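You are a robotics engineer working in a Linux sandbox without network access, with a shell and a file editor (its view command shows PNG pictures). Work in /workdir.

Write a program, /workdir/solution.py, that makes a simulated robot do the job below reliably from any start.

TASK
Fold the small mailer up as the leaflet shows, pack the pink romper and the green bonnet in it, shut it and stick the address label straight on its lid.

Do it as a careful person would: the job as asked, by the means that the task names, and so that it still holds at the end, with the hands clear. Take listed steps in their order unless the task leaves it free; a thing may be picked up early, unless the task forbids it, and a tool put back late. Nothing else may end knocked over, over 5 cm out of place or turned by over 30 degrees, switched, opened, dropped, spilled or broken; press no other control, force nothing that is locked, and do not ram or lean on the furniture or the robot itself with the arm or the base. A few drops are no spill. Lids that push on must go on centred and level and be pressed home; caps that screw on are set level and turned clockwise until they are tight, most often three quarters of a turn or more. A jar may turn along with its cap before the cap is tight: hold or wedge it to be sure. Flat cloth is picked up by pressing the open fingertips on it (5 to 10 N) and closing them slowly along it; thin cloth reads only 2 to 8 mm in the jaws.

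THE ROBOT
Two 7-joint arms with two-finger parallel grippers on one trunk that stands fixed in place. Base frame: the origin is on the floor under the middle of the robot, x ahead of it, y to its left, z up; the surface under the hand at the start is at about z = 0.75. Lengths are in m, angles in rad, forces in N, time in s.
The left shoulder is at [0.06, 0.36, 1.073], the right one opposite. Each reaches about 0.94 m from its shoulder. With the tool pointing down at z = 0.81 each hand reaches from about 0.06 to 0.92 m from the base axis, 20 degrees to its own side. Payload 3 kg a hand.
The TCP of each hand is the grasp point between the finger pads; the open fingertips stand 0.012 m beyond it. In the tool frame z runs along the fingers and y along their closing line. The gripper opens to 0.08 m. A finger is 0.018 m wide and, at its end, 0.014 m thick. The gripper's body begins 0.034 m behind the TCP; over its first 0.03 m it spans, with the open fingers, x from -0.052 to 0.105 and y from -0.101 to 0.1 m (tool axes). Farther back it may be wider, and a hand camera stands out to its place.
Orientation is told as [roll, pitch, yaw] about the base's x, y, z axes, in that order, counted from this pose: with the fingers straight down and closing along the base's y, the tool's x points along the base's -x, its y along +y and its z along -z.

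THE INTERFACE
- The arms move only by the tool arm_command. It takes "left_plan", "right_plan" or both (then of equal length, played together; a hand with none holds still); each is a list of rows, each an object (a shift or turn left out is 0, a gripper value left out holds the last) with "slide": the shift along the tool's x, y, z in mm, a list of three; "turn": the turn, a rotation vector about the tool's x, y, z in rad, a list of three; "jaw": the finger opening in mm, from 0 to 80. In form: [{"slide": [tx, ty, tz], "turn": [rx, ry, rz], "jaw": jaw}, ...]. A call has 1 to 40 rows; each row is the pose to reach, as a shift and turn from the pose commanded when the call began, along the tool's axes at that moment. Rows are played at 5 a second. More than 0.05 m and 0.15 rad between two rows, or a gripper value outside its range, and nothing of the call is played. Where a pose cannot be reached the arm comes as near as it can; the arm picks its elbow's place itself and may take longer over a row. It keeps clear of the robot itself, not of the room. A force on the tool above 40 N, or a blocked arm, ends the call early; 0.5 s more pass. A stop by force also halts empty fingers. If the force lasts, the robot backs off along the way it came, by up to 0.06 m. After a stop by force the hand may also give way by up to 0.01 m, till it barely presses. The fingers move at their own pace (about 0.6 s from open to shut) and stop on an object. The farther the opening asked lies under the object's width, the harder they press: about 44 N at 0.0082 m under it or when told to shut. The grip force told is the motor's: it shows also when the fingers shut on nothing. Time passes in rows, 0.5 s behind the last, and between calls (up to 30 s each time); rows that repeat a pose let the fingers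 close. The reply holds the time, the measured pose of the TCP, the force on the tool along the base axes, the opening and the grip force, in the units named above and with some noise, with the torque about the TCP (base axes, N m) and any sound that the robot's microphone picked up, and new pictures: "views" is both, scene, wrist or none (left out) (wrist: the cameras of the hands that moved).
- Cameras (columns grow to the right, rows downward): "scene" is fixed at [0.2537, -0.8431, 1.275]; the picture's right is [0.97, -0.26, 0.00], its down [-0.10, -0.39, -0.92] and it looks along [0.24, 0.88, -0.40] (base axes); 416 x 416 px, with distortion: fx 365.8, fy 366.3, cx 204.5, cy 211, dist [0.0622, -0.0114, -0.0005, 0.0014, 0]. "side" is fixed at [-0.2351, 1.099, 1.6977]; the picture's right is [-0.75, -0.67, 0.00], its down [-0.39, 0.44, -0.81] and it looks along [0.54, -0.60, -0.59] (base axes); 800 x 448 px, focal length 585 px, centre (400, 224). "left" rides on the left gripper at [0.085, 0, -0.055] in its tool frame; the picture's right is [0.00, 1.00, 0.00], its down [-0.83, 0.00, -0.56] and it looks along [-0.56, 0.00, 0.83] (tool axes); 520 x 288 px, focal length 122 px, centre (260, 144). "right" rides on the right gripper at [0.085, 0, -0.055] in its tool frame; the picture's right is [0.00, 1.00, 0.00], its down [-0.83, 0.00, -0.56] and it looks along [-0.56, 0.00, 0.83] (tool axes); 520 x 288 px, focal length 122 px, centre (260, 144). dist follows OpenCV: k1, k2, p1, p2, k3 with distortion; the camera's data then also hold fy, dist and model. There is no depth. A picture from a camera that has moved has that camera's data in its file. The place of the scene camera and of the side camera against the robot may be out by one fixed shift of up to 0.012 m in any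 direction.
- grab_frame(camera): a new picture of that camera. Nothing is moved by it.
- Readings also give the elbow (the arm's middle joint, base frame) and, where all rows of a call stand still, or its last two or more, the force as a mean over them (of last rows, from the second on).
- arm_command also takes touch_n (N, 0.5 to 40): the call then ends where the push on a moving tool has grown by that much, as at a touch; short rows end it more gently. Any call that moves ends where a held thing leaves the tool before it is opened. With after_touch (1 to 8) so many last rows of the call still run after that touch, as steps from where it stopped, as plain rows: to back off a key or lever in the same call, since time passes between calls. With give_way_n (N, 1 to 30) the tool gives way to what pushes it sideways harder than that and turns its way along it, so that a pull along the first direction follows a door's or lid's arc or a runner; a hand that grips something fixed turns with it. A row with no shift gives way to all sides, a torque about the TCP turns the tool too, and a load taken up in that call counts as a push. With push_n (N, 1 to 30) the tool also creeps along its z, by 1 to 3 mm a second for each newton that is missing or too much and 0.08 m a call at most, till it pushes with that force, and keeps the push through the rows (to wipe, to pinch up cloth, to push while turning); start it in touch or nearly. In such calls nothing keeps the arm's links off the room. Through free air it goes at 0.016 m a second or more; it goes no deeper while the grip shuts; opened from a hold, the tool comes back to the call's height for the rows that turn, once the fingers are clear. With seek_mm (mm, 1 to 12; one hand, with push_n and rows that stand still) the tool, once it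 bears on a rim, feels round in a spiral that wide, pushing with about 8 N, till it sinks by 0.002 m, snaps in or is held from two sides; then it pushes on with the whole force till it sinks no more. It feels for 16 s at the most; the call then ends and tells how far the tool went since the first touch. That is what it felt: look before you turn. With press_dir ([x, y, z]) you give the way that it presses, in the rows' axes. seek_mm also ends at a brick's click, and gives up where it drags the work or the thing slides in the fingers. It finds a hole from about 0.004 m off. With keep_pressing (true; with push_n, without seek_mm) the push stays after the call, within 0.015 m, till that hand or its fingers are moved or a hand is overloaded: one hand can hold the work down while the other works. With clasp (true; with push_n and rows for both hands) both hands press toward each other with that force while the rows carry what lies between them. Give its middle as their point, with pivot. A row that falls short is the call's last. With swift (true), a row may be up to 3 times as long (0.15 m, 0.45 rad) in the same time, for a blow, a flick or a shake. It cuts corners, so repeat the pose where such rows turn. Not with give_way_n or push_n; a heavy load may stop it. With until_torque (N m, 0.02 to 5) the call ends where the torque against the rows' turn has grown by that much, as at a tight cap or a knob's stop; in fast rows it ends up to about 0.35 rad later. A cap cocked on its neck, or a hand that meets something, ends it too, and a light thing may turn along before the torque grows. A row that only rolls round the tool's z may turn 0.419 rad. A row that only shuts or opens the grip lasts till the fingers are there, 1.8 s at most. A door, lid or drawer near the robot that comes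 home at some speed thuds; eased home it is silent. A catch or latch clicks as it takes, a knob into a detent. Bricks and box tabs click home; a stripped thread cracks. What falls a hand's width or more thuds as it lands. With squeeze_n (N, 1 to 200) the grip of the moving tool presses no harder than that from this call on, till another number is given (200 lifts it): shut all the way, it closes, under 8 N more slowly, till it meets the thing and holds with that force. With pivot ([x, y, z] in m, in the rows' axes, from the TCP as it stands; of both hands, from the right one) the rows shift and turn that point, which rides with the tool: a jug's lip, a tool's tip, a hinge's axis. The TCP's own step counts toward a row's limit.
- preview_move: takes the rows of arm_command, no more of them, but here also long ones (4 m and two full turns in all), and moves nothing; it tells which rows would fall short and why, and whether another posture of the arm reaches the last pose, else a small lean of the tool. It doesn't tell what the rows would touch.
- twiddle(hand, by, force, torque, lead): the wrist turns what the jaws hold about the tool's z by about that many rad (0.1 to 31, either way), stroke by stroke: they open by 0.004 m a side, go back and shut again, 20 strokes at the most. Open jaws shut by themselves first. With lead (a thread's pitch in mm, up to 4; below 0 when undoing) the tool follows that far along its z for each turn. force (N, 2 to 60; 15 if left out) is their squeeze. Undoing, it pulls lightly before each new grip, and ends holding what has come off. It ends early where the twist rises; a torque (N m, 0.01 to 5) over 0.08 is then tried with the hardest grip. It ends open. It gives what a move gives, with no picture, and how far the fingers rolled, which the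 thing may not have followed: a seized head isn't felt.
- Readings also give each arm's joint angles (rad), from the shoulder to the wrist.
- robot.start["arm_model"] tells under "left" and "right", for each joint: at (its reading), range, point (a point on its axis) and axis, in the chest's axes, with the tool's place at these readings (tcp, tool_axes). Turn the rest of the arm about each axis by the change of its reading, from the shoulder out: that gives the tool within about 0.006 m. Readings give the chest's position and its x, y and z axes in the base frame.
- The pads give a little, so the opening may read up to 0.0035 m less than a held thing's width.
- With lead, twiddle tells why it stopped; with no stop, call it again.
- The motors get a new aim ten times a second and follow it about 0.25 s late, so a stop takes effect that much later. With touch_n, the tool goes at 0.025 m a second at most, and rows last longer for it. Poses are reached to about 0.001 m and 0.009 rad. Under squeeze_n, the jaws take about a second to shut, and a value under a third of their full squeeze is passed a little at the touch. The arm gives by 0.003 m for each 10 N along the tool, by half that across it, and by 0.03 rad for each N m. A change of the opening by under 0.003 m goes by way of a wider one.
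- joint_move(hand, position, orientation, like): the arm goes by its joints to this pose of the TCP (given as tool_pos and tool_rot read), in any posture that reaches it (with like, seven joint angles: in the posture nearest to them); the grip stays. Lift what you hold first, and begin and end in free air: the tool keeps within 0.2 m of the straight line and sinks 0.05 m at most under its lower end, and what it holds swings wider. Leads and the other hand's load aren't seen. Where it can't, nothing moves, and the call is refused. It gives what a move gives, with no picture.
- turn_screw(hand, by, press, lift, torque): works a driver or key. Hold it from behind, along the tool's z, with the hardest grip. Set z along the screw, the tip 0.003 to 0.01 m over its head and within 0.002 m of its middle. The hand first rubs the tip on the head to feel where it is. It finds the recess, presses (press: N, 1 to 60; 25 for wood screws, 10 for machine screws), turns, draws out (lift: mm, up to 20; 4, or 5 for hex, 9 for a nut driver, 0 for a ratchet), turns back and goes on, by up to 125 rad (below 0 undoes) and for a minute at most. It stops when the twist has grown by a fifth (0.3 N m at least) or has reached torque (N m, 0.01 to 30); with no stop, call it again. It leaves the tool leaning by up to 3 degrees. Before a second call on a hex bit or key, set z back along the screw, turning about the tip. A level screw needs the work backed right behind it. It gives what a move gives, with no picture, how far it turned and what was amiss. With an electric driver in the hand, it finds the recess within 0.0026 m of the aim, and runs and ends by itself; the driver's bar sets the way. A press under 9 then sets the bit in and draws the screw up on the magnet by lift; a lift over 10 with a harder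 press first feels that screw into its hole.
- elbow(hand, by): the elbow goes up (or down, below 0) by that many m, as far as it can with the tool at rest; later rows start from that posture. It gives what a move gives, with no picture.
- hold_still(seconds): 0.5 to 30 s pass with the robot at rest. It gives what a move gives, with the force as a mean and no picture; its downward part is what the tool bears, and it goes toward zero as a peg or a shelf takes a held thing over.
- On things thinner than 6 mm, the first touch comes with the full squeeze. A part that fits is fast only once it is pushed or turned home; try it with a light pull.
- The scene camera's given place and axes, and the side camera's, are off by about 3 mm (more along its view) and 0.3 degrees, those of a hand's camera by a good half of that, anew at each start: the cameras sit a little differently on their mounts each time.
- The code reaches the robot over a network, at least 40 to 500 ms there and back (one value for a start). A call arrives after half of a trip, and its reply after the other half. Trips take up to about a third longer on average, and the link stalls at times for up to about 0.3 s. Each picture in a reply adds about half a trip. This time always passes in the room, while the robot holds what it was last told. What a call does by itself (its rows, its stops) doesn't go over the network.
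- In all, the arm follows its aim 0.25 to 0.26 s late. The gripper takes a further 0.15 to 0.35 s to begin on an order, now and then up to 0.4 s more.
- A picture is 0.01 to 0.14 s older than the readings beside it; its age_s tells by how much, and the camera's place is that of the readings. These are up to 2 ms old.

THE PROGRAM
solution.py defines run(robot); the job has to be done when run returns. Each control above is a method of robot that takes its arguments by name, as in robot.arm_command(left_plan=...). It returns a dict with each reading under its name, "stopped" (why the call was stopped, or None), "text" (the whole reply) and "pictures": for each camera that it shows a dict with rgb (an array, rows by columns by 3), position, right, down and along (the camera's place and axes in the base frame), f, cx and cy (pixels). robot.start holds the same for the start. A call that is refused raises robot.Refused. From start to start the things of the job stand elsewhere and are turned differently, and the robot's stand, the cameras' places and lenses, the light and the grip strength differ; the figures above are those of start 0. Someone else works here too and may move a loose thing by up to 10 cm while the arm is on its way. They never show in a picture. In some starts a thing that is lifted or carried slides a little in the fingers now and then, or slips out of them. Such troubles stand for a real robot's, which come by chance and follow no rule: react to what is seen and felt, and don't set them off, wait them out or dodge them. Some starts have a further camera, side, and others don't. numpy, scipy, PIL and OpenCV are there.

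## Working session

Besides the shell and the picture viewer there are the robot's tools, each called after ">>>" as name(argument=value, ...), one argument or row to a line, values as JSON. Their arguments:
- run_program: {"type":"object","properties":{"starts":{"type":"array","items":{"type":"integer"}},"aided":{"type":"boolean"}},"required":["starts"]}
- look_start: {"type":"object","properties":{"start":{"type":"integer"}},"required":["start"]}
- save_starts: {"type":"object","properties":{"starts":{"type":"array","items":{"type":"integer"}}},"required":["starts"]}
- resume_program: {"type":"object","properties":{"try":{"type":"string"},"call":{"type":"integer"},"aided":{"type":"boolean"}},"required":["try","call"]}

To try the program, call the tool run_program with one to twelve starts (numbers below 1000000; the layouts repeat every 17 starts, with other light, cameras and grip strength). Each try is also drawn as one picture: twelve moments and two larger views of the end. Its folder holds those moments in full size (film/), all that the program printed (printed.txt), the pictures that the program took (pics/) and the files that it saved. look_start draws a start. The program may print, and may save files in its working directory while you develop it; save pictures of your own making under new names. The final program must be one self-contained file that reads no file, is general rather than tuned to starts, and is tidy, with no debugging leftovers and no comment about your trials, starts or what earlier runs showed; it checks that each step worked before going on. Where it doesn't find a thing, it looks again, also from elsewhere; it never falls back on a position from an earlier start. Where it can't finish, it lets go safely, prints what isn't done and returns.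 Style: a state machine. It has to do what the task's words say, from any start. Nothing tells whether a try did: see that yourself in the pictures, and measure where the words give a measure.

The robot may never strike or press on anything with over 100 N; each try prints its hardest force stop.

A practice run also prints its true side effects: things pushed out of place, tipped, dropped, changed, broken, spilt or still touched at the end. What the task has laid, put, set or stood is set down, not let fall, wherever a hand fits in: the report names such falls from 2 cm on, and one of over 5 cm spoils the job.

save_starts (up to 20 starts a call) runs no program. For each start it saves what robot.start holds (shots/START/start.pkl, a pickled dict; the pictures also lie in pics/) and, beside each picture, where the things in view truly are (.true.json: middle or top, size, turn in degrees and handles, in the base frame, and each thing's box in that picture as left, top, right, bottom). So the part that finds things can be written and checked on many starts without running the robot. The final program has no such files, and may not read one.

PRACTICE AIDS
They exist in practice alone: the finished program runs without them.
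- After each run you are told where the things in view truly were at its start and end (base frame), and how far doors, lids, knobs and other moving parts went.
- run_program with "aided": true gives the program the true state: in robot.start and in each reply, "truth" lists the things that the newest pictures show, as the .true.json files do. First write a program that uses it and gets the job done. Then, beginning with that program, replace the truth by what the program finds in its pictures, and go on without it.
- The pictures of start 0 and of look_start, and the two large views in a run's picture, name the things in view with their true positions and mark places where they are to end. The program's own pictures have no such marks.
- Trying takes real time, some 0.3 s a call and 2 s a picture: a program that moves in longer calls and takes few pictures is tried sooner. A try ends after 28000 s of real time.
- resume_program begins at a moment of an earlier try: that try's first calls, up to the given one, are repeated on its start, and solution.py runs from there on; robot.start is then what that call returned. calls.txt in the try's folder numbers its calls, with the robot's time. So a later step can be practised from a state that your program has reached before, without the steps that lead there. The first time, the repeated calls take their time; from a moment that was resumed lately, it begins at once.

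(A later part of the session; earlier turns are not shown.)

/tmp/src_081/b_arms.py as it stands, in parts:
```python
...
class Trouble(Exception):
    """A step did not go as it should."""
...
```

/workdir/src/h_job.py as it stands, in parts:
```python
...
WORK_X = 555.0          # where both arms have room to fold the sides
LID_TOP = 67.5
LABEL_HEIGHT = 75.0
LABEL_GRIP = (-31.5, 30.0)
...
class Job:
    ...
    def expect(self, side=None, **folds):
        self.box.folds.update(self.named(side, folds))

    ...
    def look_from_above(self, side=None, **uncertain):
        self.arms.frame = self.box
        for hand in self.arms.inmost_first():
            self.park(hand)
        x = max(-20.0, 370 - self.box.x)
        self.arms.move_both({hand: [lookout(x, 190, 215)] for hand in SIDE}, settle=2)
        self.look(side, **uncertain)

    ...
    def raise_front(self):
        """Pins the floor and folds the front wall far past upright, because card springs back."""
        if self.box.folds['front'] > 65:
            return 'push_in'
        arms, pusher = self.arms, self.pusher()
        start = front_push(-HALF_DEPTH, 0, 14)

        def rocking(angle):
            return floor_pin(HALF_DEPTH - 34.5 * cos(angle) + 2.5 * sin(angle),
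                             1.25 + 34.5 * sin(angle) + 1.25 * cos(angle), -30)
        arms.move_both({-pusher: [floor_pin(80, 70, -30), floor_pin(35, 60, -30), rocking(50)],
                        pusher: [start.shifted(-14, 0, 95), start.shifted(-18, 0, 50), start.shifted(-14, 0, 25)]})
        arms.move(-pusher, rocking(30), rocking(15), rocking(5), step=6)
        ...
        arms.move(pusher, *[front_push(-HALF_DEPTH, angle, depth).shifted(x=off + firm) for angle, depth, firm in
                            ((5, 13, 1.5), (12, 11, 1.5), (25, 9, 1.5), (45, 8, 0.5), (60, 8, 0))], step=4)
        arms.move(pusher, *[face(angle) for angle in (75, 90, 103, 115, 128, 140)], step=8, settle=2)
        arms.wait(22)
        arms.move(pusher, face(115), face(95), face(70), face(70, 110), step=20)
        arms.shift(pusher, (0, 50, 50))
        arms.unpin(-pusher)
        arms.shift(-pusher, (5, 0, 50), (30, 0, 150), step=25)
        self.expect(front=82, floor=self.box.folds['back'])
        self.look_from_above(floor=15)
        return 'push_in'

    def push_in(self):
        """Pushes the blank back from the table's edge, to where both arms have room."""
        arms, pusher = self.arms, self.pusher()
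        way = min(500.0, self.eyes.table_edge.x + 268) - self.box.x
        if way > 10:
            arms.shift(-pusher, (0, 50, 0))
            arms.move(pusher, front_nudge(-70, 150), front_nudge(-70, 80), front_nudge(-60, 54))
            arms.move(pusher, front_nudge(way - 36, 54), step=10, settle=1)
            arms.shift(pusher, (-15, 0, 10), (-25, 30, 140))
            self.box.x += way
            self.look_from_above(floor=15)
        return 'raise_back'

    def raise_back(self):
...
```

```bash
cd /workdir; python3 - <<'E'
def sub(f,a,b):
    s=open(f).read(); assert s.count(a)==1,(f,a,s.count(a)); open(f,'w').write(s.replace(a,b))
sub('src/h_job.py',"""        self.expect(front=82, floor=self.box.folds['back'])
        self.look_from_above(floor=15)
        return 'push_in'
""","""        self.expect(front=FRONT_REST, floor=self.box.folds['back'])
        self.look_from_above(floor=15, front=8)
        if self.box.folds['front'] < 45:
            raise Trouble('the front wall did not come up')
        self.expect(front=FRONT_REST)
        return 'push_in'
""")
sub('src/h_job.py',"""        if self.box.folds['front'] > 65:
            return 'push_in'
""","""        if self.box.folds['front'] > 55:
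            return 'push_in'
""")
sub('src/h_job.py',"""        way = min(500.0, self.eyes.table_edge.x + 268) - self.box.x
        if way > 10:
""","""        goal = min(500.0, self.eyes.table_edge.x + 268)
        way = goal - self.box.x
        if way > 10:
""")
sub('src/h_job.py',"""            self.box.x += way
            self.look_from_above(floor=15)
        return 'raise_back'
""","""            self.box.x = goal
            self.look_from_above(floor=15)
            if self.box.x < goal - 25:
                raise Trouble('the blank did not slide in')
        return 'raise_back'
""")
sub('src/h_job.py',"LID_TOP = 67.5\n","FRONT_REST = 82.0       # the angle to which the creased front wall springs back\nLID_TOP = 67.5\n")
E
cat mock.py | head -60; python3 build.py fall=0 recover=1; time python3 mock.py 9 2>&1 | tail -25
```

```text
"""logic check: a robot that follows perfectly, with stubbed eyes"""
import sys, os, numpy as np, importlib.util
from scipy.spatial.transform import Rotation as Rot
spec = importlib.util.spec_from_file_location('S', '/workdir/solution.py'); S = importlib.util.module_from_spec(spec); spec.loader.exec_module(S)
sys.path.insert(0, '/workdir/dev'); import data
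os.makedirs('/tmp/mock', exist_ok=True); os.chdir('/tmp/mock'); open('trace.txt', 'w')
n = int(sys.argv[1]) if len(sys.argv) > 1 else 9
P, T = data.survey(n)
class Robot:
    class Refused(Exception): pass
    def __init__(s):
        s.t = 0; s.p = {'left': (np.array([.43, .54, .99]), S.DOWN), 'right': (np.array([.67, 0, 1.0]), S.DOWN)}; s.w = {'left': 80, 'right': 80}; s.f = 0; s.start = s.reply(); s.k = 0
    def reply(s, stopped=None):
        r = {'t': s.t, 'stopped': stopped, 'text': 'heard: click'}
        for h, (p, R) in s.p.items():
            r.update({h + '_tool_pos': p.tolist(), h + '_tool_rot': Rot.from_matrix(R @ S.DOWN).as_euler('xyz').tolist(), h + '_width': max(2.5, s.w[h]) / 1000, h + '_wrist_force': [0, 0, s.f], h + '_wrist_torque': [0, 0, 0], h + '_finger_force': 5, h + '_joint angles': [0] * 7, h + '_elbow': [0] * 3})
        return r
    def arm_command(s, **kw):
        n = set()
        for h in s.p:
            rows = kw.get(h + '_plan')
            if not rows: continue
            n.add(len(rows)); assert 1 <= len(rows) <= 40
            a, A = np.zeros(3), np.eye(3)
            for r in rows:
                b, B = np.array(r['slide']), Rot.from_rotvec(r['turn']).as_matrix()
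                assert np.linalg.norm(b - a) <= 50 and Rot.from_matrix(A.T @ B).magnitude() <= .15; a, A = b, B
            p, R = s.p[h]; s.p[h] = (p + R @ a / 1000, R @ A); s.w[h] = rows[-1].get('jaw', s.w[h])
        assert len(n) == 1
        s.t += n.pop() / 5 + .8
        if 'push_n' in kw: s.f = kw['push_n']
        return s.reply('the push grew by as much as was asked' if 'touch_n' in kw else None)
    def joint_move(s, hand, position, orientation, like):
        s.p[hand] = (np.array(position), Rot.from_euler('xyz', orientation).as_matrix() @ S.DOWN); s.t += 2.5; return s.reply()
    def hold_still(s, seconds): s.t += seconds; return s.reply()
    def preview_move(s, **kw): return {'text': 'fine'}
    def grab_frame(s, camera):
        s.t += .3
        order = {'left': [0, 3, 5], 'right': [1, 4, 6], 'scene': [2]}[camera]; s.k = getattr(s, camera, 0); setattr(s, camera, s.k + 1)
        return dict(s.reply(), pictures={camera: P[order[min(s.k, len(order) - 1)]][2]})
def mailer(self, expected, views, folds, *a, **k): return expected.copy()
S.Eyes.mailer = mailer
S.find_garment = lambda view, colour, near, span: S.Frame(500, 330, -50)
import itertools; _p = itertools.cycle((0, 4000)); S.Eyes.packed = lambda *a: next(_p)
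S.find_label = lambda *a: (1, 1, 1)
S.run(Robot())
TROUBLE pack_romper 236 the pink garment could not be picked up
Could not pack the romper: the pink garment could not be picked up.
TROUBLE pack_bonnet 273 the green garment could not be picked up
Could not pack the bonnet: the green garment could not be picked up.
The mailer is packed, shut and labelled.
END rub_label t=941 wall=5
real	0m6.023s
user	0m5.747s
sys	0m0.454s
```

```bash
cd /workdir; sed -i 's/^S.find_label = /S.fit_bag = lambda view, colour, guess: (guess, 1.0); S.tinted_area = lambda *a: 4000\nS.find_label = /' mock.py; python3 mock.py 9 | tail -3; python3 build.py final; python3 mock.py 9 | tail -3; cp solution.py /tmp/final_082.py; rm -rf /tmp/src_082; cp -r src /tmp/src_082; wc -l solution.py; grep -n "open(\|pickle\|truth" solution.py
```

```text
The mailer is packed, shut and labelled.
END rub_label t=901 wall=4
The mailer is packed, shut and labelled.
1735 solution.py
```

>>> run_program(
  starts=[102,103,104,105,106,107,108,109,110,111,112,113],
  aided=false,
)

```text
start 102: the program ran to its end; ended at 1028 s after 410 calls; force stops 0; side effects: none; picture: runs/082_start102/film.png
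truly, at the start (base frame, m): small mailer middle [0.341, 0.1, 0.751], turned -88.0 degrees; pink romper middle [0.355, 0.414, 0.758], turned -3.0 degrees; small mailer inside top [0.345, 0.101, 0.753], turned -88.0 degrees; green bonnet middle [0.319, 0.537, 0.759], turned 48.0 degrees; address label middle [0.291, -0.298, 0.825], turned -80.0 degrees; small mailer right lid wing middle [0.505, -0.009, 0.751], turned to 0.0 degrees (shut 90.0, open 0.0); small mailer tuck flap middle [0.577, 0.109, 0.751], turned to -0.0 degrees (shut 90.0, open 0.0); small mailer lid middle [0.501, 0.106, 0.751], turned to -0.0 degrees (shut 90.0, open 0.0); small mailer right back ear middle [0.424, -0.018, 0.751], turned to 0.0 degrees (shut 90.0, open 0.0); small mailer back wall middle [0.422, 0.103, 0.751], turned to -0.0 degrees (shut 90.0, open 0.0); small mailer right outer wall middle [0.346, -0.035, 0.751], turned to -0.0 degrees (shut 90.0, open 0.0); small mailer right wall top middle [0.347, -0.071, 0.751], turned to -0.0 degrees (shut 90.0, open 0.0); small mailer left lid wing middle [0.496, 0.222, 0.751], turned to 0.0 degrees (shut 90.0, open 0.0); small mailer right inner wall middle [0.348, -0.106, 0.751], turned to -0.0 degrees (shut 90.0, open 0.0); small mailer left back ear middle [0.416, 0.224, 0.751], turned to 0.0 degrees (shut 90.0, open 0.0); front flap middle [0.879, 0.165, 0.877], turned to 0.0 degrees (shut 0.0, open 90.0)
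truly, at the end (base frame, m): small mailer middle [0.549, 0.062, 0.751], turned -89.0 degrees; pink romper middle [0.552, 0.062, 0.76]; small mailer inside top [0.553, 0.062, 0.753], turned -89.0 degrees; green bonnet middle [0.56, 0.055, 0.773]; address label middle [0.549, 0.064, 0.816], turned -89.0 degrees; small mailer right wall top middle [0.551, -0.038, 0.817], turned to 82.6 degrees (shut 90.0, open 0.0); small mailer left wall top middle [0.548, 0.162, 0.817], turned to 87.1 degrees (shut 90.0, open 0.0); small mailer right lid wing middle [0.556, -0.03, 0.791], turned to 89.3 degrees (shut 90.0, open 0.0); small mailer right outer wall middle [0.551, -0.042, 0.784], turned to 89.6 degrees (shut 90.0, open 0.0); small mailer left lid wing middle [0.553, 0.154, 0.791], turned to 89.1 degrees (shut 90.0, open 0.0); small mailer left outer wall middle [0.548, 0.165, 0.784], turned to 89.6 degrees (shut 90.0, open 0.0); small mailer right front ear middle [0.521, -0.039, 0.784], turned to 89.4 degrees (shut 90.0, open 0.0); small mailer right inner wall middle [0.551, -0.035, 0.786], turned to 96.7 degrees (shut 90.0, open 0.0); small mailer left front ear middle [0.518, 0.162, 0.784], turned to 89.4 degrees (shut 90.0, open 0.0); small mailer left inner wall middle [0.548, 0.158, 0.785], turned to 92.3 degrees (shut 90.0, open 0.0); small mailer right back ear middle [0.579, -0.038, 0.783], turned to 89.4 degrees (shut 90.0, open 0.0)
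truly, parts that move: small mailer right lid wing turns from 90 (shut) to 0 (open) degrees: 0 at the start, -0.6 to 150.2 on the way, 89.3 at the end; small mailer tuck flap turns from 90 (shut) to 0 (open) degrees: -0 at the start, -0.3 to 115.7 on the way, 85.1 at the end; small mailer lid turns from 90 (shut) to 0 (open) degrees: -0 at the start, -2.7 to 94.2 on the way, 94.1 at the end; small mailer right back ear turns from 90 (shut) to 0 (open) degrees: 0 at the start, -1.1 to 139.2 on the way, 89.4 at the end; small mailer back wall turns from 90 (shut) to 0 (open) degrees: -0 at the start, -0 to 91.2 on the way, 88.7 at the end; small mailer right outer wall turns from 90 (shut) to 0 (open) degrees: -0 at the start, -0 to 90.4 on the way, 89.6 at the end; small mailer right wall top turns from 90 (shut) to 0 (open) degrees: -0 at the start, -0 to 92.2 on the way, 82.6 at the end; small mailer left lid wing turns from 90 (shut) to 0 (open) degrees: 0 at the start, 0 to 140.1 on the way, 89.1 at the end
The mailer is packed, shut and labelled.

start 103: the program ran to its end; ended at 977 s after 400 calls; force stops 0; side effects: none; picture: runs/082_start103/film.png
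truly, at the start (base frame, m): small mailer middle [0.597, -0.05, 0.751], turned -90.0 degrees; pink romper middle [0.627, 0.27, 0.758], turned -7.0 degrees; small mailer inside top [0.601, -0.05, 0.753], turned -90.0 degrees; green bonnet middle [0.606, 0.399, 0.759], turned 82.0 degrees; address label middle [0.585, -0.407, 0.825], turned -111.0 degrees; small mailer right front ear middle [0.518, -0.171, 0.751], turned to -0.0 degrees (shut 90.0, open 0.0); small mailer right outer wall middle [0.597, -0.186, 0.751], turned to -0.0 degrees (shut 90.0, open 0.0); small mailer right wall top middle [0.597, -0.222, 0.751], turned to -0.0 degrees (shut 90.0, open 0.0); small mailer right inner wall middle [0.597, -0.257, 0.751], turned to -0.0 degrees (shut 90.0, open 0.0); small mailer front wall middle [0.516, -0.05, 0.751], turned to 0.0 degrees (shut 90.0, open 0.0); small mailer left inner wall middle [0.597, 0.157, 0.751], turned to -0.0 degrees (shut 90.0, open 0.0); small mailer right back ear middle [0.676, -0.171, 0.751], turned to 0.0 degrees (shut 90.0, open 0.0); small mailer left wall top middle [0.597, 0.122, 0.751], turned to -0.0 degrees (shut 90.0, open 0.0); small mailer left front ear middle [0.518, 0.071, 0.751], turned to -0.0 degrees (shut 90.0, open 0.0); small mailer left outer wall middle [0.597, 0.086, 0.751], turned to -0.0 degrees (shut 90.0, open 0.0); small mailer back wall middle [0.678, -0.05, 0.751], turned to -0.0 degrees (shut 90.0, open 0.0)
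truly, at the end (base frame, m): small mailer middle [0.553, -0.027, 0.751], turned -90.0 degrees; pink romper middle [0.552, -0.034, 0.76]; small mailer inside top [0.557, -0.027, 0.753], turned -90.0 degrees; green bonnet middle [0.546, -0.02, 0.774]; address label middle [0.553, -0.024, 0.816], turned -91.0 degrees; small mailer right wall top middle [0.553, -0.127, 0.817], turned to 85.9 degrees (shut 90.0, open 0.0); small mailer left wall top middle [0.554, 0.073, 0.816], turned to 90.4 degrees (shut 90.0, open 0.0); small mailer right outer wall middle [0.553, -0.131, 0.784], turned to 89.6 degrees (shut 90.0, open 0.0); small mailer right front ear middle [0.522, -0.127, 0.785], turned to 89.4 degrees (shut 90.0, open 0.0); small mailer right lid wing middle [0.558, -0.118, 0.791], turned to 92.7 degrees (shut 90.0, open 0.0); small mailer left lid wing middle [0.558, 0.065, 0.791], turned to 89.1 degrees (shut 90.0, open 0.0); small mailer right inner wall middle [0.553, -0.124, 0.785], turned to 93.5 degrees (shut 90.0, open 0.0); small mailer left outer wall middle [0.554, 0.076, 0.784], turned to 89.6 degrees (shut 90.0, open 0.0); small mailer left front ear middle [0.523, 0.073, 0.785], turned to 89.4 degrees (shut 90.0, open 0.0); small mailer left inner wall middle [0.554, 0.069, 0.785], turned to 88.9 degrees (shut 90.0, open 0.0); small mailer left back ear middle [0.582, 0.073, 0.783], turned to 89.4 degrees (shut 90.0, open 0.0)
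truly, parts that move: small mailer right front ear turns from 90 (shut) to 0 (open) degrees: -0 at the start, -4.3 to 140.3 on the way, 89.4 at the end; small mailer right outer wall turns from 90 (shut) to 0 (open) degrees: -0 at the start, -0 to 90.4 on the way, 89.6 at the end; small mailer right wall top turns from 90 (shut) to 0 (open) degrees: -0 at the start, -0 to 91.4 on the way, 85.9 at the end; small mailer right inner wall turns from 90 (shut) to 0 (open) degrees: -0 at the start, -0 to 109.2 on the way, 93.5 at the end; small mailer front wall turns from 90 (shut) to 0 (open) degrees: 0 at the start, 0 to 136.8 on the way, 83 at the end; small mailer left inner wall turns from 90 (shut) to 0 (open) degrees: -0 at the start, -0 to 108.1 on the way, 88.9 at the end; small mailer right back ear turns from 90 (shut) to 0 (open) degrees: 0 at the start, -1.2 to 136.9 on the way, 89.4 at the end; small mailer left wall top turns from 90 (shut) to 0 (open) degrees: -0 at the start, -0.9 to 98.8 on the way, 90.4 at the end
The mailer is packed, shut and labelled.

start 104: the program ran to its end; ended at 952 s after 418 calls; force stops 0; side effects: none; picture: runs/082_start104/film.png
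truly, at the start (base frame, m): small mailer middle [0.414, 0.099, 0.751], turned -93.0 degrees; pink romper middle [0.357, 0.588, 0.758], turned -171.0 degrees; small mailer inside top [0.417, 0.099, 0.753], turned -93.0 degrees; green bonnet middle [0.404, 0.462, 0.759], turned -26.0 degrees; address label middle [0.356, -0.254, 0.825], turned -96.0 degrees; small mailer right lid wing middle [0.567, -0.024, 0.751], turned to 0.0 degrees (shut 90.0, open 0.0); small mailer lid middle [0.574, 0.091, 0.751], turned to -0.0 degrees (shut 90.0, open 0.0); small mailer tuck flap middle [0.649, 0.087, 0.751], turned to -0.0 degrees (shut 90.0, open 0.0); small mailer right back ear middle [0.487, -0.026, 0.751], turned to 0.0 degrees (shut 90.0, open 0.0); small mailer back wall middle [0.495, 0.095, 0.751], turned to -0.0 degrees (shut 90.0, open 0.0); small mailer right outer wall middle [0.407, -0.037, 0.751], turned to -0.0 degrees (shut 90.0, open 0.0); small mailer left inner wall middle [0.424, 0.306, 0.751], turned to -0.0 degrees (shut 90.0, open 0.0); small mailer right wall top middle [0.405, -0.073, 0.751], turned to -0.0 degrees (shut 90.0, open 0.0); small mailer left lid wing middle [0.579, 0.207, 0.751], turned to 0.0 degrees (shut 90.0, open 0.0); small mailer right inner wall middle [0.403, -0.107, 0.751], turned to -0.0 degrees (shut 90.0, open 0.0); bagged navy top middle [0.667, 0.527, 0.782], turned -88.0 degrees
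truly, at the end (base frame, m): small mailer middle [0.555, 0.054, 0.751], turned -89.0 degrees; pink romper middle [0.561, 0.046, 0.761]; small mailer inside top [0.559, 0.054, 0.753], turned -89.0 degrees; green bonnet middle [0.554, 0.062, 0.774]; address label middle [0.556, 0.056, 0.816], turned -89.0 degrees; small mailer left wall top middle [0.554, 0.154, 0.817], turned to 90.4 degrees (shut 90.0, open 0.0); small mailer right wall top middle [0.556, -0.047, 0.817], turned to 84.3 degrees (shut 90.0, open 0.0); small mailer left lid wing middle [0.559, 0.146, 0.791], turned to 89.1 degrees (shut 90.0, open 0.0); small mailer left outer wall middle [0.554, 0.157, 0.784], turned to 89.6 degrees (shut 90.0, open 0.0); small mailer right lid wing middle [0.561, -0.038, 0.791], turned to 90.7 degrees (shut 90.0, open 0.0); small mailer right outer wall middle [0.556, -0.05, 0.784], turned to 89.6 degrees (shut 90.0, open 0.0); small mailer left front ear middle [0.526, 0.153, 0.783], turned to 89.4 degrees (shut 90.0, open 0.0); small mailer left inner wall middle [0.554, 0.15, 0.785], turned to 88.9 degrees (shut 90.0, open 0.0); small mailer right inner wall middle [0.556, -0.043, 0.786], turned to 95.1 degrees (shut 90.0, open 0.0); small mailer right front ear middle [0.528, -0.047, 0.783], turned to 89.4 degrees (shut 90.0, open 0.0); small mailer left back ear middle [0.582, 0.154, 0.783], turned to 89.4 degrees (shut 90.0, open 0.0)
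truly, parts that move: small mailer right lid wing turns from 90 (shut) to 0 (open) degrees: 0 at the start, -1.4 to 152.8 on the way, 90.7 at the end; small mailer lid turns from 90 (shut) to 0 (open) degrees: -0 at the start, -2.5 to 94.1 on the way, 94 at the end; small mailer tuck flap turns from 90 (shut) to 0 (open) degrees: -0 at the start, -0.1 to 115.4 on the way, 85.3 at the end; small mailer right back ear turns from 90 (shut) to 0 (open) degrees: 0 at the start, -1.2 to 140.8 on the way, 89.4 at the end; small mailer back wall turns from 90 (shut) to 0 (open) degrees: -0 at the start, -0 to 91.2 on the way, 88.8 at the end; small mailer right outer wall turns from 90 (shut) to 0 (open) degrees: -0 at the start, -0 to 90.4 on the way, 89.6 at the end; small mailer left inner wall turns from 90 (shut) to 0 (open) degrees: -0 at the start, -0 to 111.3 on the way, 88.9 at the end; small mailer right wall top turns from 90 (shut) to 0 (open) degrees: -0 at the start, -0 to 94.6 on the way, 84.3 at the end
The mailer is packed, shut and labelled.

start 105: the program ran to its end; ended at 901 s after 420 calls; force stops 0; side effects: none; picture: runs/082_start105/film.png
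truly, at the start (base frame, m): small mailer middle [0.397, -0.1, 0.751], turned -90.0 degrees; pink romper middle [0.43, 0.205, 0.758], turned 0.0 degrees; small mailer inside top [0.401, -0.1, 0.753], turned -90.0 degrees; green bonnet middle [0.431, 0.336, 0.759], turned -73.0 degrees; address label middle [0.355, -0.489, 0.825], turned -83.0 degrees; small mailer right lid wing middle [0.557, -0.216, 0.751], turned to 0.0 degrees (shut 90.0, open 0.0); small mailer right back ear middle [0.476, -0.221, 0.751], turned to 0.0 degrees (shut 90.0, open 0.0); small mailer left lid wing middle [0.557, 0.016, 0.751], turned to 0.0 degrees (shut 90.0, open 0.0); small mailer right wall top middle [0.397, -0.272, 0.751], turned to -0.0 degrees (shut 90.0, open 0.0); small mailer right inner wall middle [0.397, -0.307, 0.751], turned to -0.0 degrees (shut 90.0, open 0.0); small mailer right outer wall middle [0.397, -0.236, 0.751], turned to -0.0 degrees (shut 90.0, open 0.0); bagged navy top middle [0.667, 0.327, 0.782], turned -88.0 degrees; small mailer left back ear middle [0.476, 0.021, 0.751], turned to 0.0 degrees (shut 90.0, open 0.0); small mailer lid middle [0.557, -0.1, 0.751], turned to -0.0 degrees (shut 90.0, open 0.0); small mailer back wall middle [0.478, -0.1, 0.751], turned to -0.0 degrees (shut 90.0, open 0.0); small mailer left inner wall middle [0.397, 0.107, 0.751], turned to -0.0 degrees (shut 90.0, open 0.0)
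truly, at the end (base frame, m): small mailer middle [0.554, -0.027, 0.751], turned -87.0 degrees; pink romper middle [0.572, -0.024, 0.76]; small mailer inside top [0.558, -0.027, 0.753], turned -87.0 degrees; green bonnet middle [0.536, -0.026, 0.765]; address label middle [0.555, -0.022, 0.816], turned -88.0 degrees; small mailer right wall top middle [0.559, -0.128, 0.817], turned to 83.3 degrees (shut 90.0, open 0.0); small mailer left wall top middle [0.549, 0.073, 0.817], turned to 84.6 degrees (shut 90.0, open 0.0); small mailer right outer wall middle [0.559, -0.131, 0.784], turned to 89.6 degrees (shut 90.0, open 0.0); small mailer right lid wing middle [0.563, -0.118, 0.791], turned to 92.6 degrees (shut 90.0, open 0.0); small mailer right front ear middle [0.529, -0.129, 0.784], turned to 89.4 degrees (shut 90.0, open 0.0); small mailer right inner wall middle [0.558, -0.124, 0.786], turned to 96.0 degrees (shut 90.0, open 0.0); small mailer left lid wing middle [0.554, 0.065, 0.791], turned to 89.1 degrees (shut 90.0, open 0.0); small mailer left outer wall middle [0.549, 0.076, 0.784], turned to 89.6 degrees (shut 90.0, open 0.0); small mailer left front ear middle [0.519, 0.071, 0.784], turned to 89.4 degrees (shut 90.0, open 0.0); small mailer left inner wall middle [0.549, 0.069, 0.786], turned to 94.7 degrees (shut 90.0, open 0.0); small mailer left back ear middle [0.577, 0.074, 0.783], turned to 89.4 degrees (shut 90.0, open 0.0)
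truly, parts that move: small mailer right lid wing turns from 90 (shut) to 0 (open) degrees: 0 at the start, -1.5 to 156.1 on the way, 92.6 at the end; small mailer right back ear turns from 90 (shut) to 0 (open) degrees: 0 at the start, -1.1 to 140.6 on the way, 89.4 at the end; small mailer left lid wing turns from 90 (shut) to 0 (open) degrees: 0 at the start, 0 to 141.5 on the way, 89.1 at the end; small mailer right wall top turns from 90 (shut) to 0 (open) degrees: -0 at the start, -0.1 to 93.9 on the way, 83.3 at the end; small mailer right inner wall turns from 90 (shut) to 0 (open) degrees: -0 at the start, -0 to 110.3 on the way, 96 at the end; small mailer right outer wall turns from 90 (shut) to 0 (open) degrees: -0 at the start, -0 to 90.4 on the way, 89.6 at the end; small mailer left back ear turns from 90 (shut) to 0 (open) degrees: 0 at the start, -3.4 to 142.6 on the way, 89.4 at the end; small mailer lid turns from 90 (shut) to 0 (open) degrees: -0 at the start, -0.3 to 94.2 on the way, 94.1 at the end
The mailer is packed, shut and labelled.

start 106: the program ran to its end; ended at 923 s after 409 calls; force stops 0; side effects: none; picture: runs/082_start106/film.png
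truly, at the start (base frame, m): small mailer middle [0.397, -0.05, 0.751], turned -90.0 degrees; pink romper middle [0.397, 0.292, 0.758], turned 22.0 degrees; small mailer inside top [0.401, -0.05, 0.753], turned -90.0 degrees; green bonnet middle [0.345, 0.398, 0.759], turned -179.0 degrees; address label middle [0.356, -0.429, 0.825], turned -76.0 degrees; bagged navy top middle [0.667, 0.377, 0.782], turned -88.0 degrees; bagged checked shirt middle [0.722, 0.391, 0.763], turned -89.0 degrees; small mailer left lid wing middle [0.557, 0.066, 0.751], turned to 0.0 degrees (shut 90.0, open 0.0); small mailer left inner wall middle [0.397, 0.157, 0.751], turned to -0.0 degrees (shut 90.0, open 0.0); small mailer left back ear middle [0.476, 0.071, 0.751], turned to 0.0 degrees (shut 90.0, open 0.0); small mailer right lid wing middle [0.557, -0.166, 0.751], turned to 0.0 degrees (shut 90.0, open 0.0); small mailer right back ear middle [0.476, -0.171, 0.751], turned to 0.0 degrees (shut 90.0, open 0.0); front flap middle [0.92, 0.383, 1.045], turned to 0.0 degrees (shut 0.0, open 90.0); small mailer left wall top middle [0.397, 0.122, 0.751], turned to -0.0 degrees (shut 90.0, open 0.0); front flap middle [0.922, 0.387, 0.961], turned to 0.0 degrees (shut 0.0, open 90.0); small mailer lid middle [0.557, -0.05, 0.751], turned to -0.0 degrees (shut 90.0, open 0.0)
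truly, at the end (base frame, m): small mailer middle [0.551, -0.026, 0.751], turned -88.0 degrees; pink romper middle [0.544, -0.031, 0.76]; small mailer inside top [0.555, -0.026, 0.753], turned -88.0 degrees; green bonnet middle [0.574, -0.035, 0.768]; address label middle [0.551, -0.022, 0.816], turned -88.0 degrees; small mailer right wall top middle [0.554, -0.126, 0.817], turned to 82.3 degrees (shut 90.0, open 0.0); small mailer left wall top middle [0.548, 0.074, 0.816], turned to 91.0 degrees (shut 90.0, open 0.0); small mailer right lid wing middle [0.558, -0.117, 0.791], turned to 91.0 degrees (shut 90.0, open 0.0); small mailer right outer wall middle [0.554, -0.129, 0.784], turned to 89.6 degrees (shut 90.0, open 0.0); small mailer left lid wing middle [0.552, 0.067, 0.791], turned to 89.1 degrees (shut 90.0, open 0.0); small mailer left outer wall middle [0.548, 0.078, 0.784], turned to 89.6 degrees (shut 90.0, open 0.0); small mailer right front ear middle [0.524, -0.127, 0.784], turned to 89.4 degrees (shut 90.0, open 0.0); small mailer right inner wall middle [0.553, -0.122, 0.786], turned to 97.0 degrees (shut 90.0, open 0.0); small mailer left front ear middle [0.519, 0.073, 0.784], turned to 89.4 degrees (shut 90.0, open 0.0); small mailer left inner wall middle [0.548, 0.07, 0.785], turned to 88.3 degrees (shut 90.0, open 0.0); small mailer right back ear middle [0.581, -0.125, 0.783], turned to 89.4 degrees (shut 90.0, open 0.0)
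truly, parts that move: small mailer left lid wing turns from 90 (shut) to 0 (open) degrees: 0 at the start, 0 to 138 on the way, 89.1 at the end; small mailer left inner wall turns from 90 (shut) to 0 (open) degrees: -0 at the start, -0 to 110 on the way, 88.3 at the end; small mailer left back ear turns from 90 (shut) to 0 (open) degrees: 0 at the start, -3.7 to 141.3 on the way, 89.4 at the end; small mailer right lid wing turns from 90 (shut) to 0 (open) degrees: 0 at the start, -0.7 to 152.9 on the way, 91 at the end; small mailer right back ear turns from 90 (shut) to 0 (open) degrees: 0 at the start, -1.1 to 136.8 on the way, 89.4 at the end; front flap turns from 0 (shut) to 90 (open) degrees: 0 at the start, 0 to 0 on the way, 0 at the end; small mailer left wall top turns from 90 (shut) to 0 (open) degrees: -0 at the start, -0.8 to 98.8 on the way, 91 at the end; front flap turns from 0 (shut) to 90 (open) degrees: 0 at the start, 0 to 0 on the way, 0 at the end
The mailer is packed, shut and labelled.

start 107: the program ran to its end; ended at 860 s after 399 calls; force stops 0; side effects: none; picture: runs/082_start107/film.png
truly, at the start (base frame, m): small mailer middle [0.547, -0.1, 0.751], turned -90.0 degrees; pink romper middle [0.591, 0.241, 0.758], turned 6.0 degrees; small mailer inside top [0.551, -0.1, 0.753], turned -90.0 degrees; green bonnet middle [0.513, 0.367, 0.759], turned -85.0 degrees; address label middle [0.547, -0.46, 0.825], turned -90.0 degrees; small mailer left inner wall middle [0.547, 0.107, 0.751], turned to -0.0 degrees (shut 90.0, open 0.0); small mailer left wall top middle [0.547, 0.072, 0.751], turned to -0.0 degrees (shut 90.0, open 0.0); small mailer left outer wall middle [0.547, 0.036, 0.751], turned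 to -0.0 degrees (shut 90.0, open 0.0); small mailer left back ear middle [0.626, 0.021, 0.751], turned to 0.0 degrees (shut 90.0, open 0.0); small mailer right outer wall middle [0.547, -0.236, 0.751], turned to -0.0 degrees (shut 90.0, open 0.0); small mailer right wall top middle [0.547, -0.272, 0.751], turned to -0.0 degrees (shut 90.0, open 0.0); small mailer right front ear middle [0.468, -0.221, 0.751], turned to -0.0 degrees (shut 90.0, open 0.0); small mailer right inner wall middle [0.547, -0.307, 0.751], turned to -0.0 degrees (shut 90.0, open 0.0); small mailer left front ear middle [0.468, 0.021, 0.751], turned to -0.0 degrees (shut 90.0, open 0.0); bagged navy top middle [0.817, 0.327, 0.782], turned -88.0 degrees; small mailer left lid wing middle [0.707, 0.016, 0.751], turned to 0.0 degrees (shut 90.0, open 0.0)
truly, at the end (base frame, m): small mailer middle [0.552, -0.025, 0.751], turned -87.0 degrees; pink romper middle [0.552, -0.024, 0.76]; small mailer inside top [0.556, -0.025, 0.753], turned -87.0 degrees; green bonnet middle [0.549, -0.03, 0.777]; address label middle [0.553, -0.021, 0.816], turned -86.0 degrees; small mailer right wall top middle [0.557, -0.125, 0.817], turned to 84.6 degrees (shut 90.0, open 0.0); small mailer left wall top middle [0.546, 0.075, 0.817], turned to 89.4 degrees (shut 90.0, open 0.0); small mailer right outer wall middle [0.557, -0.129, 0.784], turned to 89.6 degrees (shut 90.0, open 0.0); small mailer right lid wing middle [0.563, -0.116, 0.791], turned to 93.0 degrees (shut 90.0, open 0.0); small mailer right front ear middle [0.527, -0.127, 0.785], turned to 89.4 degrees (shut 90.0, open 0.0); small mailer right inner wall middle [0.557, -0.122, 0.786], turned to 94.7 degrees (shut 90.0, open 0.0); small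 mailer left outer wall middle [0.546, 0.078, 0.784], turned to 89.5 degrees (shut 90.0, open 0.0); small mailer left lid wing middle [0.552, 0.067, 0.791], turned to 89.1 degrees (shut 90.0, open 0.0); small mailer left front ear middle [0.515, 0.073, 0.785], turned to 89.4 degrees (shut 90.0, open 0.0); small mailer right back ear middle [0.586, -0.124, 0.783], turned to 89.4 degrees (shut 90.0, open 0.0); small mailer left inner wall middle [0.546, 0.071, 0.785], turned to 90.0 degrees (shut 90.0, open 0.0)
truly, parts that move: small mailer left inner wall turns from 90 (shut) to 0 (open) degrees: -0 at the start, -0 to 109.6 on the way, 90 at the end; small mailer left wall top turns from 90 (shut) to 0 (open) degrees: -0 at the start, -0.8 to 99.2 on the way, 89.4 at the end; small mailer left outer wall turns from 90 (shut) to 0 (open) degrees: -0 at the start, -0 to 90.4 on the way, 89.5 at the end; small mailer left back ear turns from 90 (shut) to 0 (open) degrees: 0 at the start, -3.4 to 142 on the way, 89.4 at the end; small mailer right outer wall turns from 90 (shut) to 0 (open) degrees: -0 at the start, -0 to 90.4 on the way, 89.6 at the end; small mailer right wall top turns from 90 (shut) to 0 (open) degrees: -0 at the start, -0 to 93.3 on the way, 84.6 at the end; small mailer right front ear turns from 90 (shut) to 0 (open) degrees: -0 at the start, -5.6 to 139.9 on the way, 89.4 at the end; small mailer right inner wall turns from 90 (shut) to 0 (open) degrees: -0 at the start, -0 to 110.1 on the way, 94.7 at the end
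The mailer is packed, shut and labelled.

start 108: the program ran to its end; ended at 884 s after 398 calls; force stops 0; side effects: none; picture: runs/082_start108/film.png
truly, at the start (base frame, m): small mailer middle [0.597, -0.05, 0.751], turned -90.0 degrees; pink romper middle [0.614, 0.282, 0.758], turned 1.0 degrees; small mailer inside top [0.601, -0.05, 0.753], turned -90.0 degrees; green bonnet middle [0.558, 0.395, 0.759], turned -156.0 degrees; address label middle [0.546, -0.403, 0.825], turned -114.0 degrees; small mailer right front ear middle [0.518, -0.171, 0.751], turned to -0.0 degrees (shut 90.0, open 0.0); small mailer right inner wall middle [0.597, -0.257, 0.751], turned to -0.0 degrees (shut 90.0, open 0.0); small mailer right wall top middle [0.597, -0.222, 0.751], turned to -0.0 degrees (shut 90.0, open 0.0); small mailer right outer wall middle [0.597, -0.186, 0.751], turned to -0.0 degrees (shut 90.0, open 0.0); small mailer left inner wall middle [0.597, 0.157, 0.751], turned to -0.0 degrees (shut 90.0, open 0.0); label feeder middle [0.585, -0.42, 0.787], turned -114.0 degrees; small mailer left wall top middle [0.597, 0.122, 0.751], turned to -0.0 degrees (shut 90.0, open 0.0); small mailer front wall middle [0.516, -0.05, 0.751], turned to 0.0 degrees (shut 90.0, open 0.0); small mailer left outer wall middle [0.597, 0.086, 0.751], turned to -0.0 degrees (shut 90.0, open 0.0); small mailer right back ear middle [0.676, -0.171, 0.751], turned to 0.0 degrees (shut 90.0, open 0.0); small mailer left front ear middle [0.518, 0.071, 0.751], turned to -0.0 degrees (shut 90.0, open 0.0)
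truly, at the end (base frame, m): small mailer middle [0.555, -0.022, 0.751], turned -88.0 degrees; pink romper middle [0.56, -0.021, 0.76]; small mailer inside top [0.559, -0.022, 0.753], turned -88.0 degrees; green bonnet middle [0.534, -0.031, 0.769]; address label middle [0.556, -0.02, 0.816], turned -88.0 degrees; small mailer right wall top middle [0.558, -0.123, 0.817], turned to 86.8 degrees (shut 90.0, open 0.0); small mailer left wall top middle [0.552, 0.078, 0.817], turned to 90.1 degrees (shut 90.0, open 0.0); small mailer right lid wing middle [0.561, -0.114, 0.791], turned to 90.9 degrees (shut 90.0, open 0.0); small mailer right outer wall middle [0.558, -0.126, 0.784], turned to 89.6 degrees (shut 90.0, open 0.0); small mailer right front ear middle [0.527, -0.123, 0.784], turned to 89.4 degrees (shut 90.0, open 0.0); small mailer left lid wing middle [0.556, 0.07, 0.791], turned to 89.1 degrees (shut 90.0, open 0.0); small mailer right inner wall middle [0.558, -0.119, 0.785], turned to 92.5 degrees (shut 90.0, open 0.0); small mailer left outer wall middle [0.551, 0.081, 0.784], turned to 89.6 degrees (shut 90.0, open 0.0); small mailer left front ear middle [0.521, 0.077, 0.784], turned to 89.4 degrees (shut 90.0, open 0.0); small mailer left inner wall middle [0.552, 0.074, 0.785], turned to 89.3 degrees (shut 90.0, open 0.0); small mailer right back ear middle [0.585, -0.122, 0.783], turned to 89.4 degrees (shut 90.0, open 0.0)
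truly, parts that move: small mailer right front ear turns from 90 (shut) to 0 (open) degrees: -0 at the start, -4.4 to 140.8 on the way, 89.4 at the end; small mailer right inner wall turns from 90 (shut) to 0 (open) degrees: -0 at the start, -0 to 110.9 on the way, 92.5 at the end; small mailer right wall top turns from 90 (shut) to 0 (open) degrees: -0 at the start, -0 to 92.6 on the way, 86.8 at the end; small mailer right outer wall turns from 90 (shut) to 0 (open) degrees: -0 at the start, -0 to 90.4 on the way, 89.6 at the end; small mailer left inner wall turns from 90 (shut) to 0 (open) degrees: -0 at the start, -0 to 110.7 on the way, 89.3 at the end; small mailer left wall top turns from 90 (shut) to 0 (open) degrees: -0 at the start, -0.8 to 99 on the way, 90.1 at the end; small mailer front wall turns from 90 (shut) to 0 (open) degrees: 0 at the start, 0 to 136.9 on the way, 84.5 at the end; small mailer left outer wall turns from 90 (shut) to 0 (open) degrees: -0 at the start, -0 to 90.4 on the way, 89.6 at the end
The mailer is packed, shut and labelled.

start 109: the program ran to its end; ended at 904 s after 412 calls; force stops 0; side effects: none; picture: runs/082_start109/film.png
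truly, at the start (base frame, m): small mailer middle [0.418, 0.049, 0.751], turned -90.0 degrees; pink romper middle [0.431, 0.367, 0.758], turned 4.0 degrees; small mailer inside top [0.422, 0.049, 0.753], turned -90.0 degrees; green bonnet middle [0.388, 0.493, 0.759], turned -75.0 degrees; address label middle [0.372, -0.328, 0.825], turned -76.0 degrees; small mailer right back ear middle [0.497, -0.072, 0.751], turned to 0.0 degrees (shut 90.0, open 0.0); small mailer right lid wing middle [0.577, -0.067, 0.751], turned to 0.0 degrees (shut 90.0, open 0.0); small mailer right wall top middle [0.417, -0.122, 0.751], turned to -0.0 degrees (shut 90.0, open 0.0); small mailer right outer wall middle [0.417, -0.087, 0.751], turned to -0.0 degrees (shut 90.0, open 0.0); small mailer right inner wall middle [0.417, -0.157, 0.751], turned to -0.0 degrees (shut 90.0, open 0.0); small mailer back wall middle [0.499, 0.049, 0.751], turned to -0.0 degrees (shut 90.0, open 0.0); small mailer right front ear middle [0.338, -0.071, 0.751], turned to -0.0 degrees (shut 90.0, open 0.0); small mailer lid middle [0.578, 0.049, 0.751], turned to -0.0 degrees (shut 90.0, open 0.0); label feeder middle [0.414, -0.318, 0.787], turned -76.0 degrees; bagged navy top middle [0.667, 0.477, 0.782], turned -88.0 degrees; small mailer tuck flap middle [0.654, 0.049, 0.751], turned to -0.0 degrees (shut 90.0, open 0.0)
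truly, at the end (base frame, m): small mailer middle [0.545, 0.004, 0.751], turned -86.0 degrees; pink romper middle [0.544, 0.008, 0.761]; small mailer inside top [0.549, 0.004, 0.753], turned -86.0 degrees; green bonnet middle [0.568, -0.005, 0.77]; address label middle [0.547, 0.007, 0.816], turned -85.0 degrees; small mailer right wall top middle [0.552, -0.096, 0.817], turned to 83.6 degrees (shut 90.0, open 0.0); small mailer left wall top middle [0.537, 0.104, 0.817], turned to 89.6 degrees (shut 90.0, open 0.0); small mailer right outer wall middle [0.552, -0.099, 0.784], turned to 89.6 degrees (shut 90.0, open 0.0); small mailer right lid wing middle [0.558, -0.086, 0.791], turned to 93.0 degrees (shut 90.0, open 0.0); small mailer left lid wing middle [0.544, 0.097, 0.791], turned to 89.1 degrees (shut 90.0, open 0.0); small mailer left outer wall middle [0.537, 0.107, 0.784], turned to 89.6 degrees (shut 90.0, open 0.0); small mailer right inner wall middle [0.552, -0.092, 0.786], turned to 95.7 degrees (shut 90.0, open 0.0); small mailer right front ear middle [0.524, -0.098, 0.783], turned to 89.4 degrees (shut 90.0, open 0.0); small mailer left front ear middle [0.509, 0.102, 0.783], turned to 89.4 degrees (shut 90.0, open 0.0); small mailer left inner wall middle [0.537, 0.1, 0.785], turned to 89.8 degrees (shut 90.0, open 0.0); small mailer right back ear middle [0.581, -0.094, 0.783], turned to 89.4 degrees (shut 90.0, open 0.0)
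truly, parts that move: small mailer right back ear turns from 90 (shut) to 0 (open) degrees: 0 at the start, -1.1 to 139.2 on the way, 89.4 at the end; small mailer right lid wing turns from 90 (shut) to 0 (open) degrees: 0 at the start, -1.5 to 159.1 on the way, 93 at the end; small mailer right wall top turns from 90 (shut) to 0 (open) degrees: -0 at the start, -0 to 94.2 on the way, 83.6 at the end; small mailer right outer wall turns from 90 (shut) to 0 (open) degrees: -0 at the start, -0 to 90.4 on the way, 89.6 at the end; small mailer right inner wall turns from 90 (shut) to 0 (open) degrees: -0 at the start, -0 to 110 on the way, 95.7 at the end; small mailer back wall turns from 90 (shut) to 0 (open) degrees: -0 at the start, -0 to 91.2 on the way, 87.4 at the end; small mailer right front ear turns from 90 (shut) to 0 (open) degrees: -0 at the start, -3.3 to 140.6 on the way, 89.4 at the end; small mailer lid turns from 90 (shut) to 0 (open) degrees: -0 at the start, -2.3 to 95.4 on the way, 95.3 at the end
The mailer is packed, shut and labelled.

start 110: the program ran to its end; ended at 953 s after 413 calls; force stops 0; side effects: none; picture: runs/082_start110/film.png
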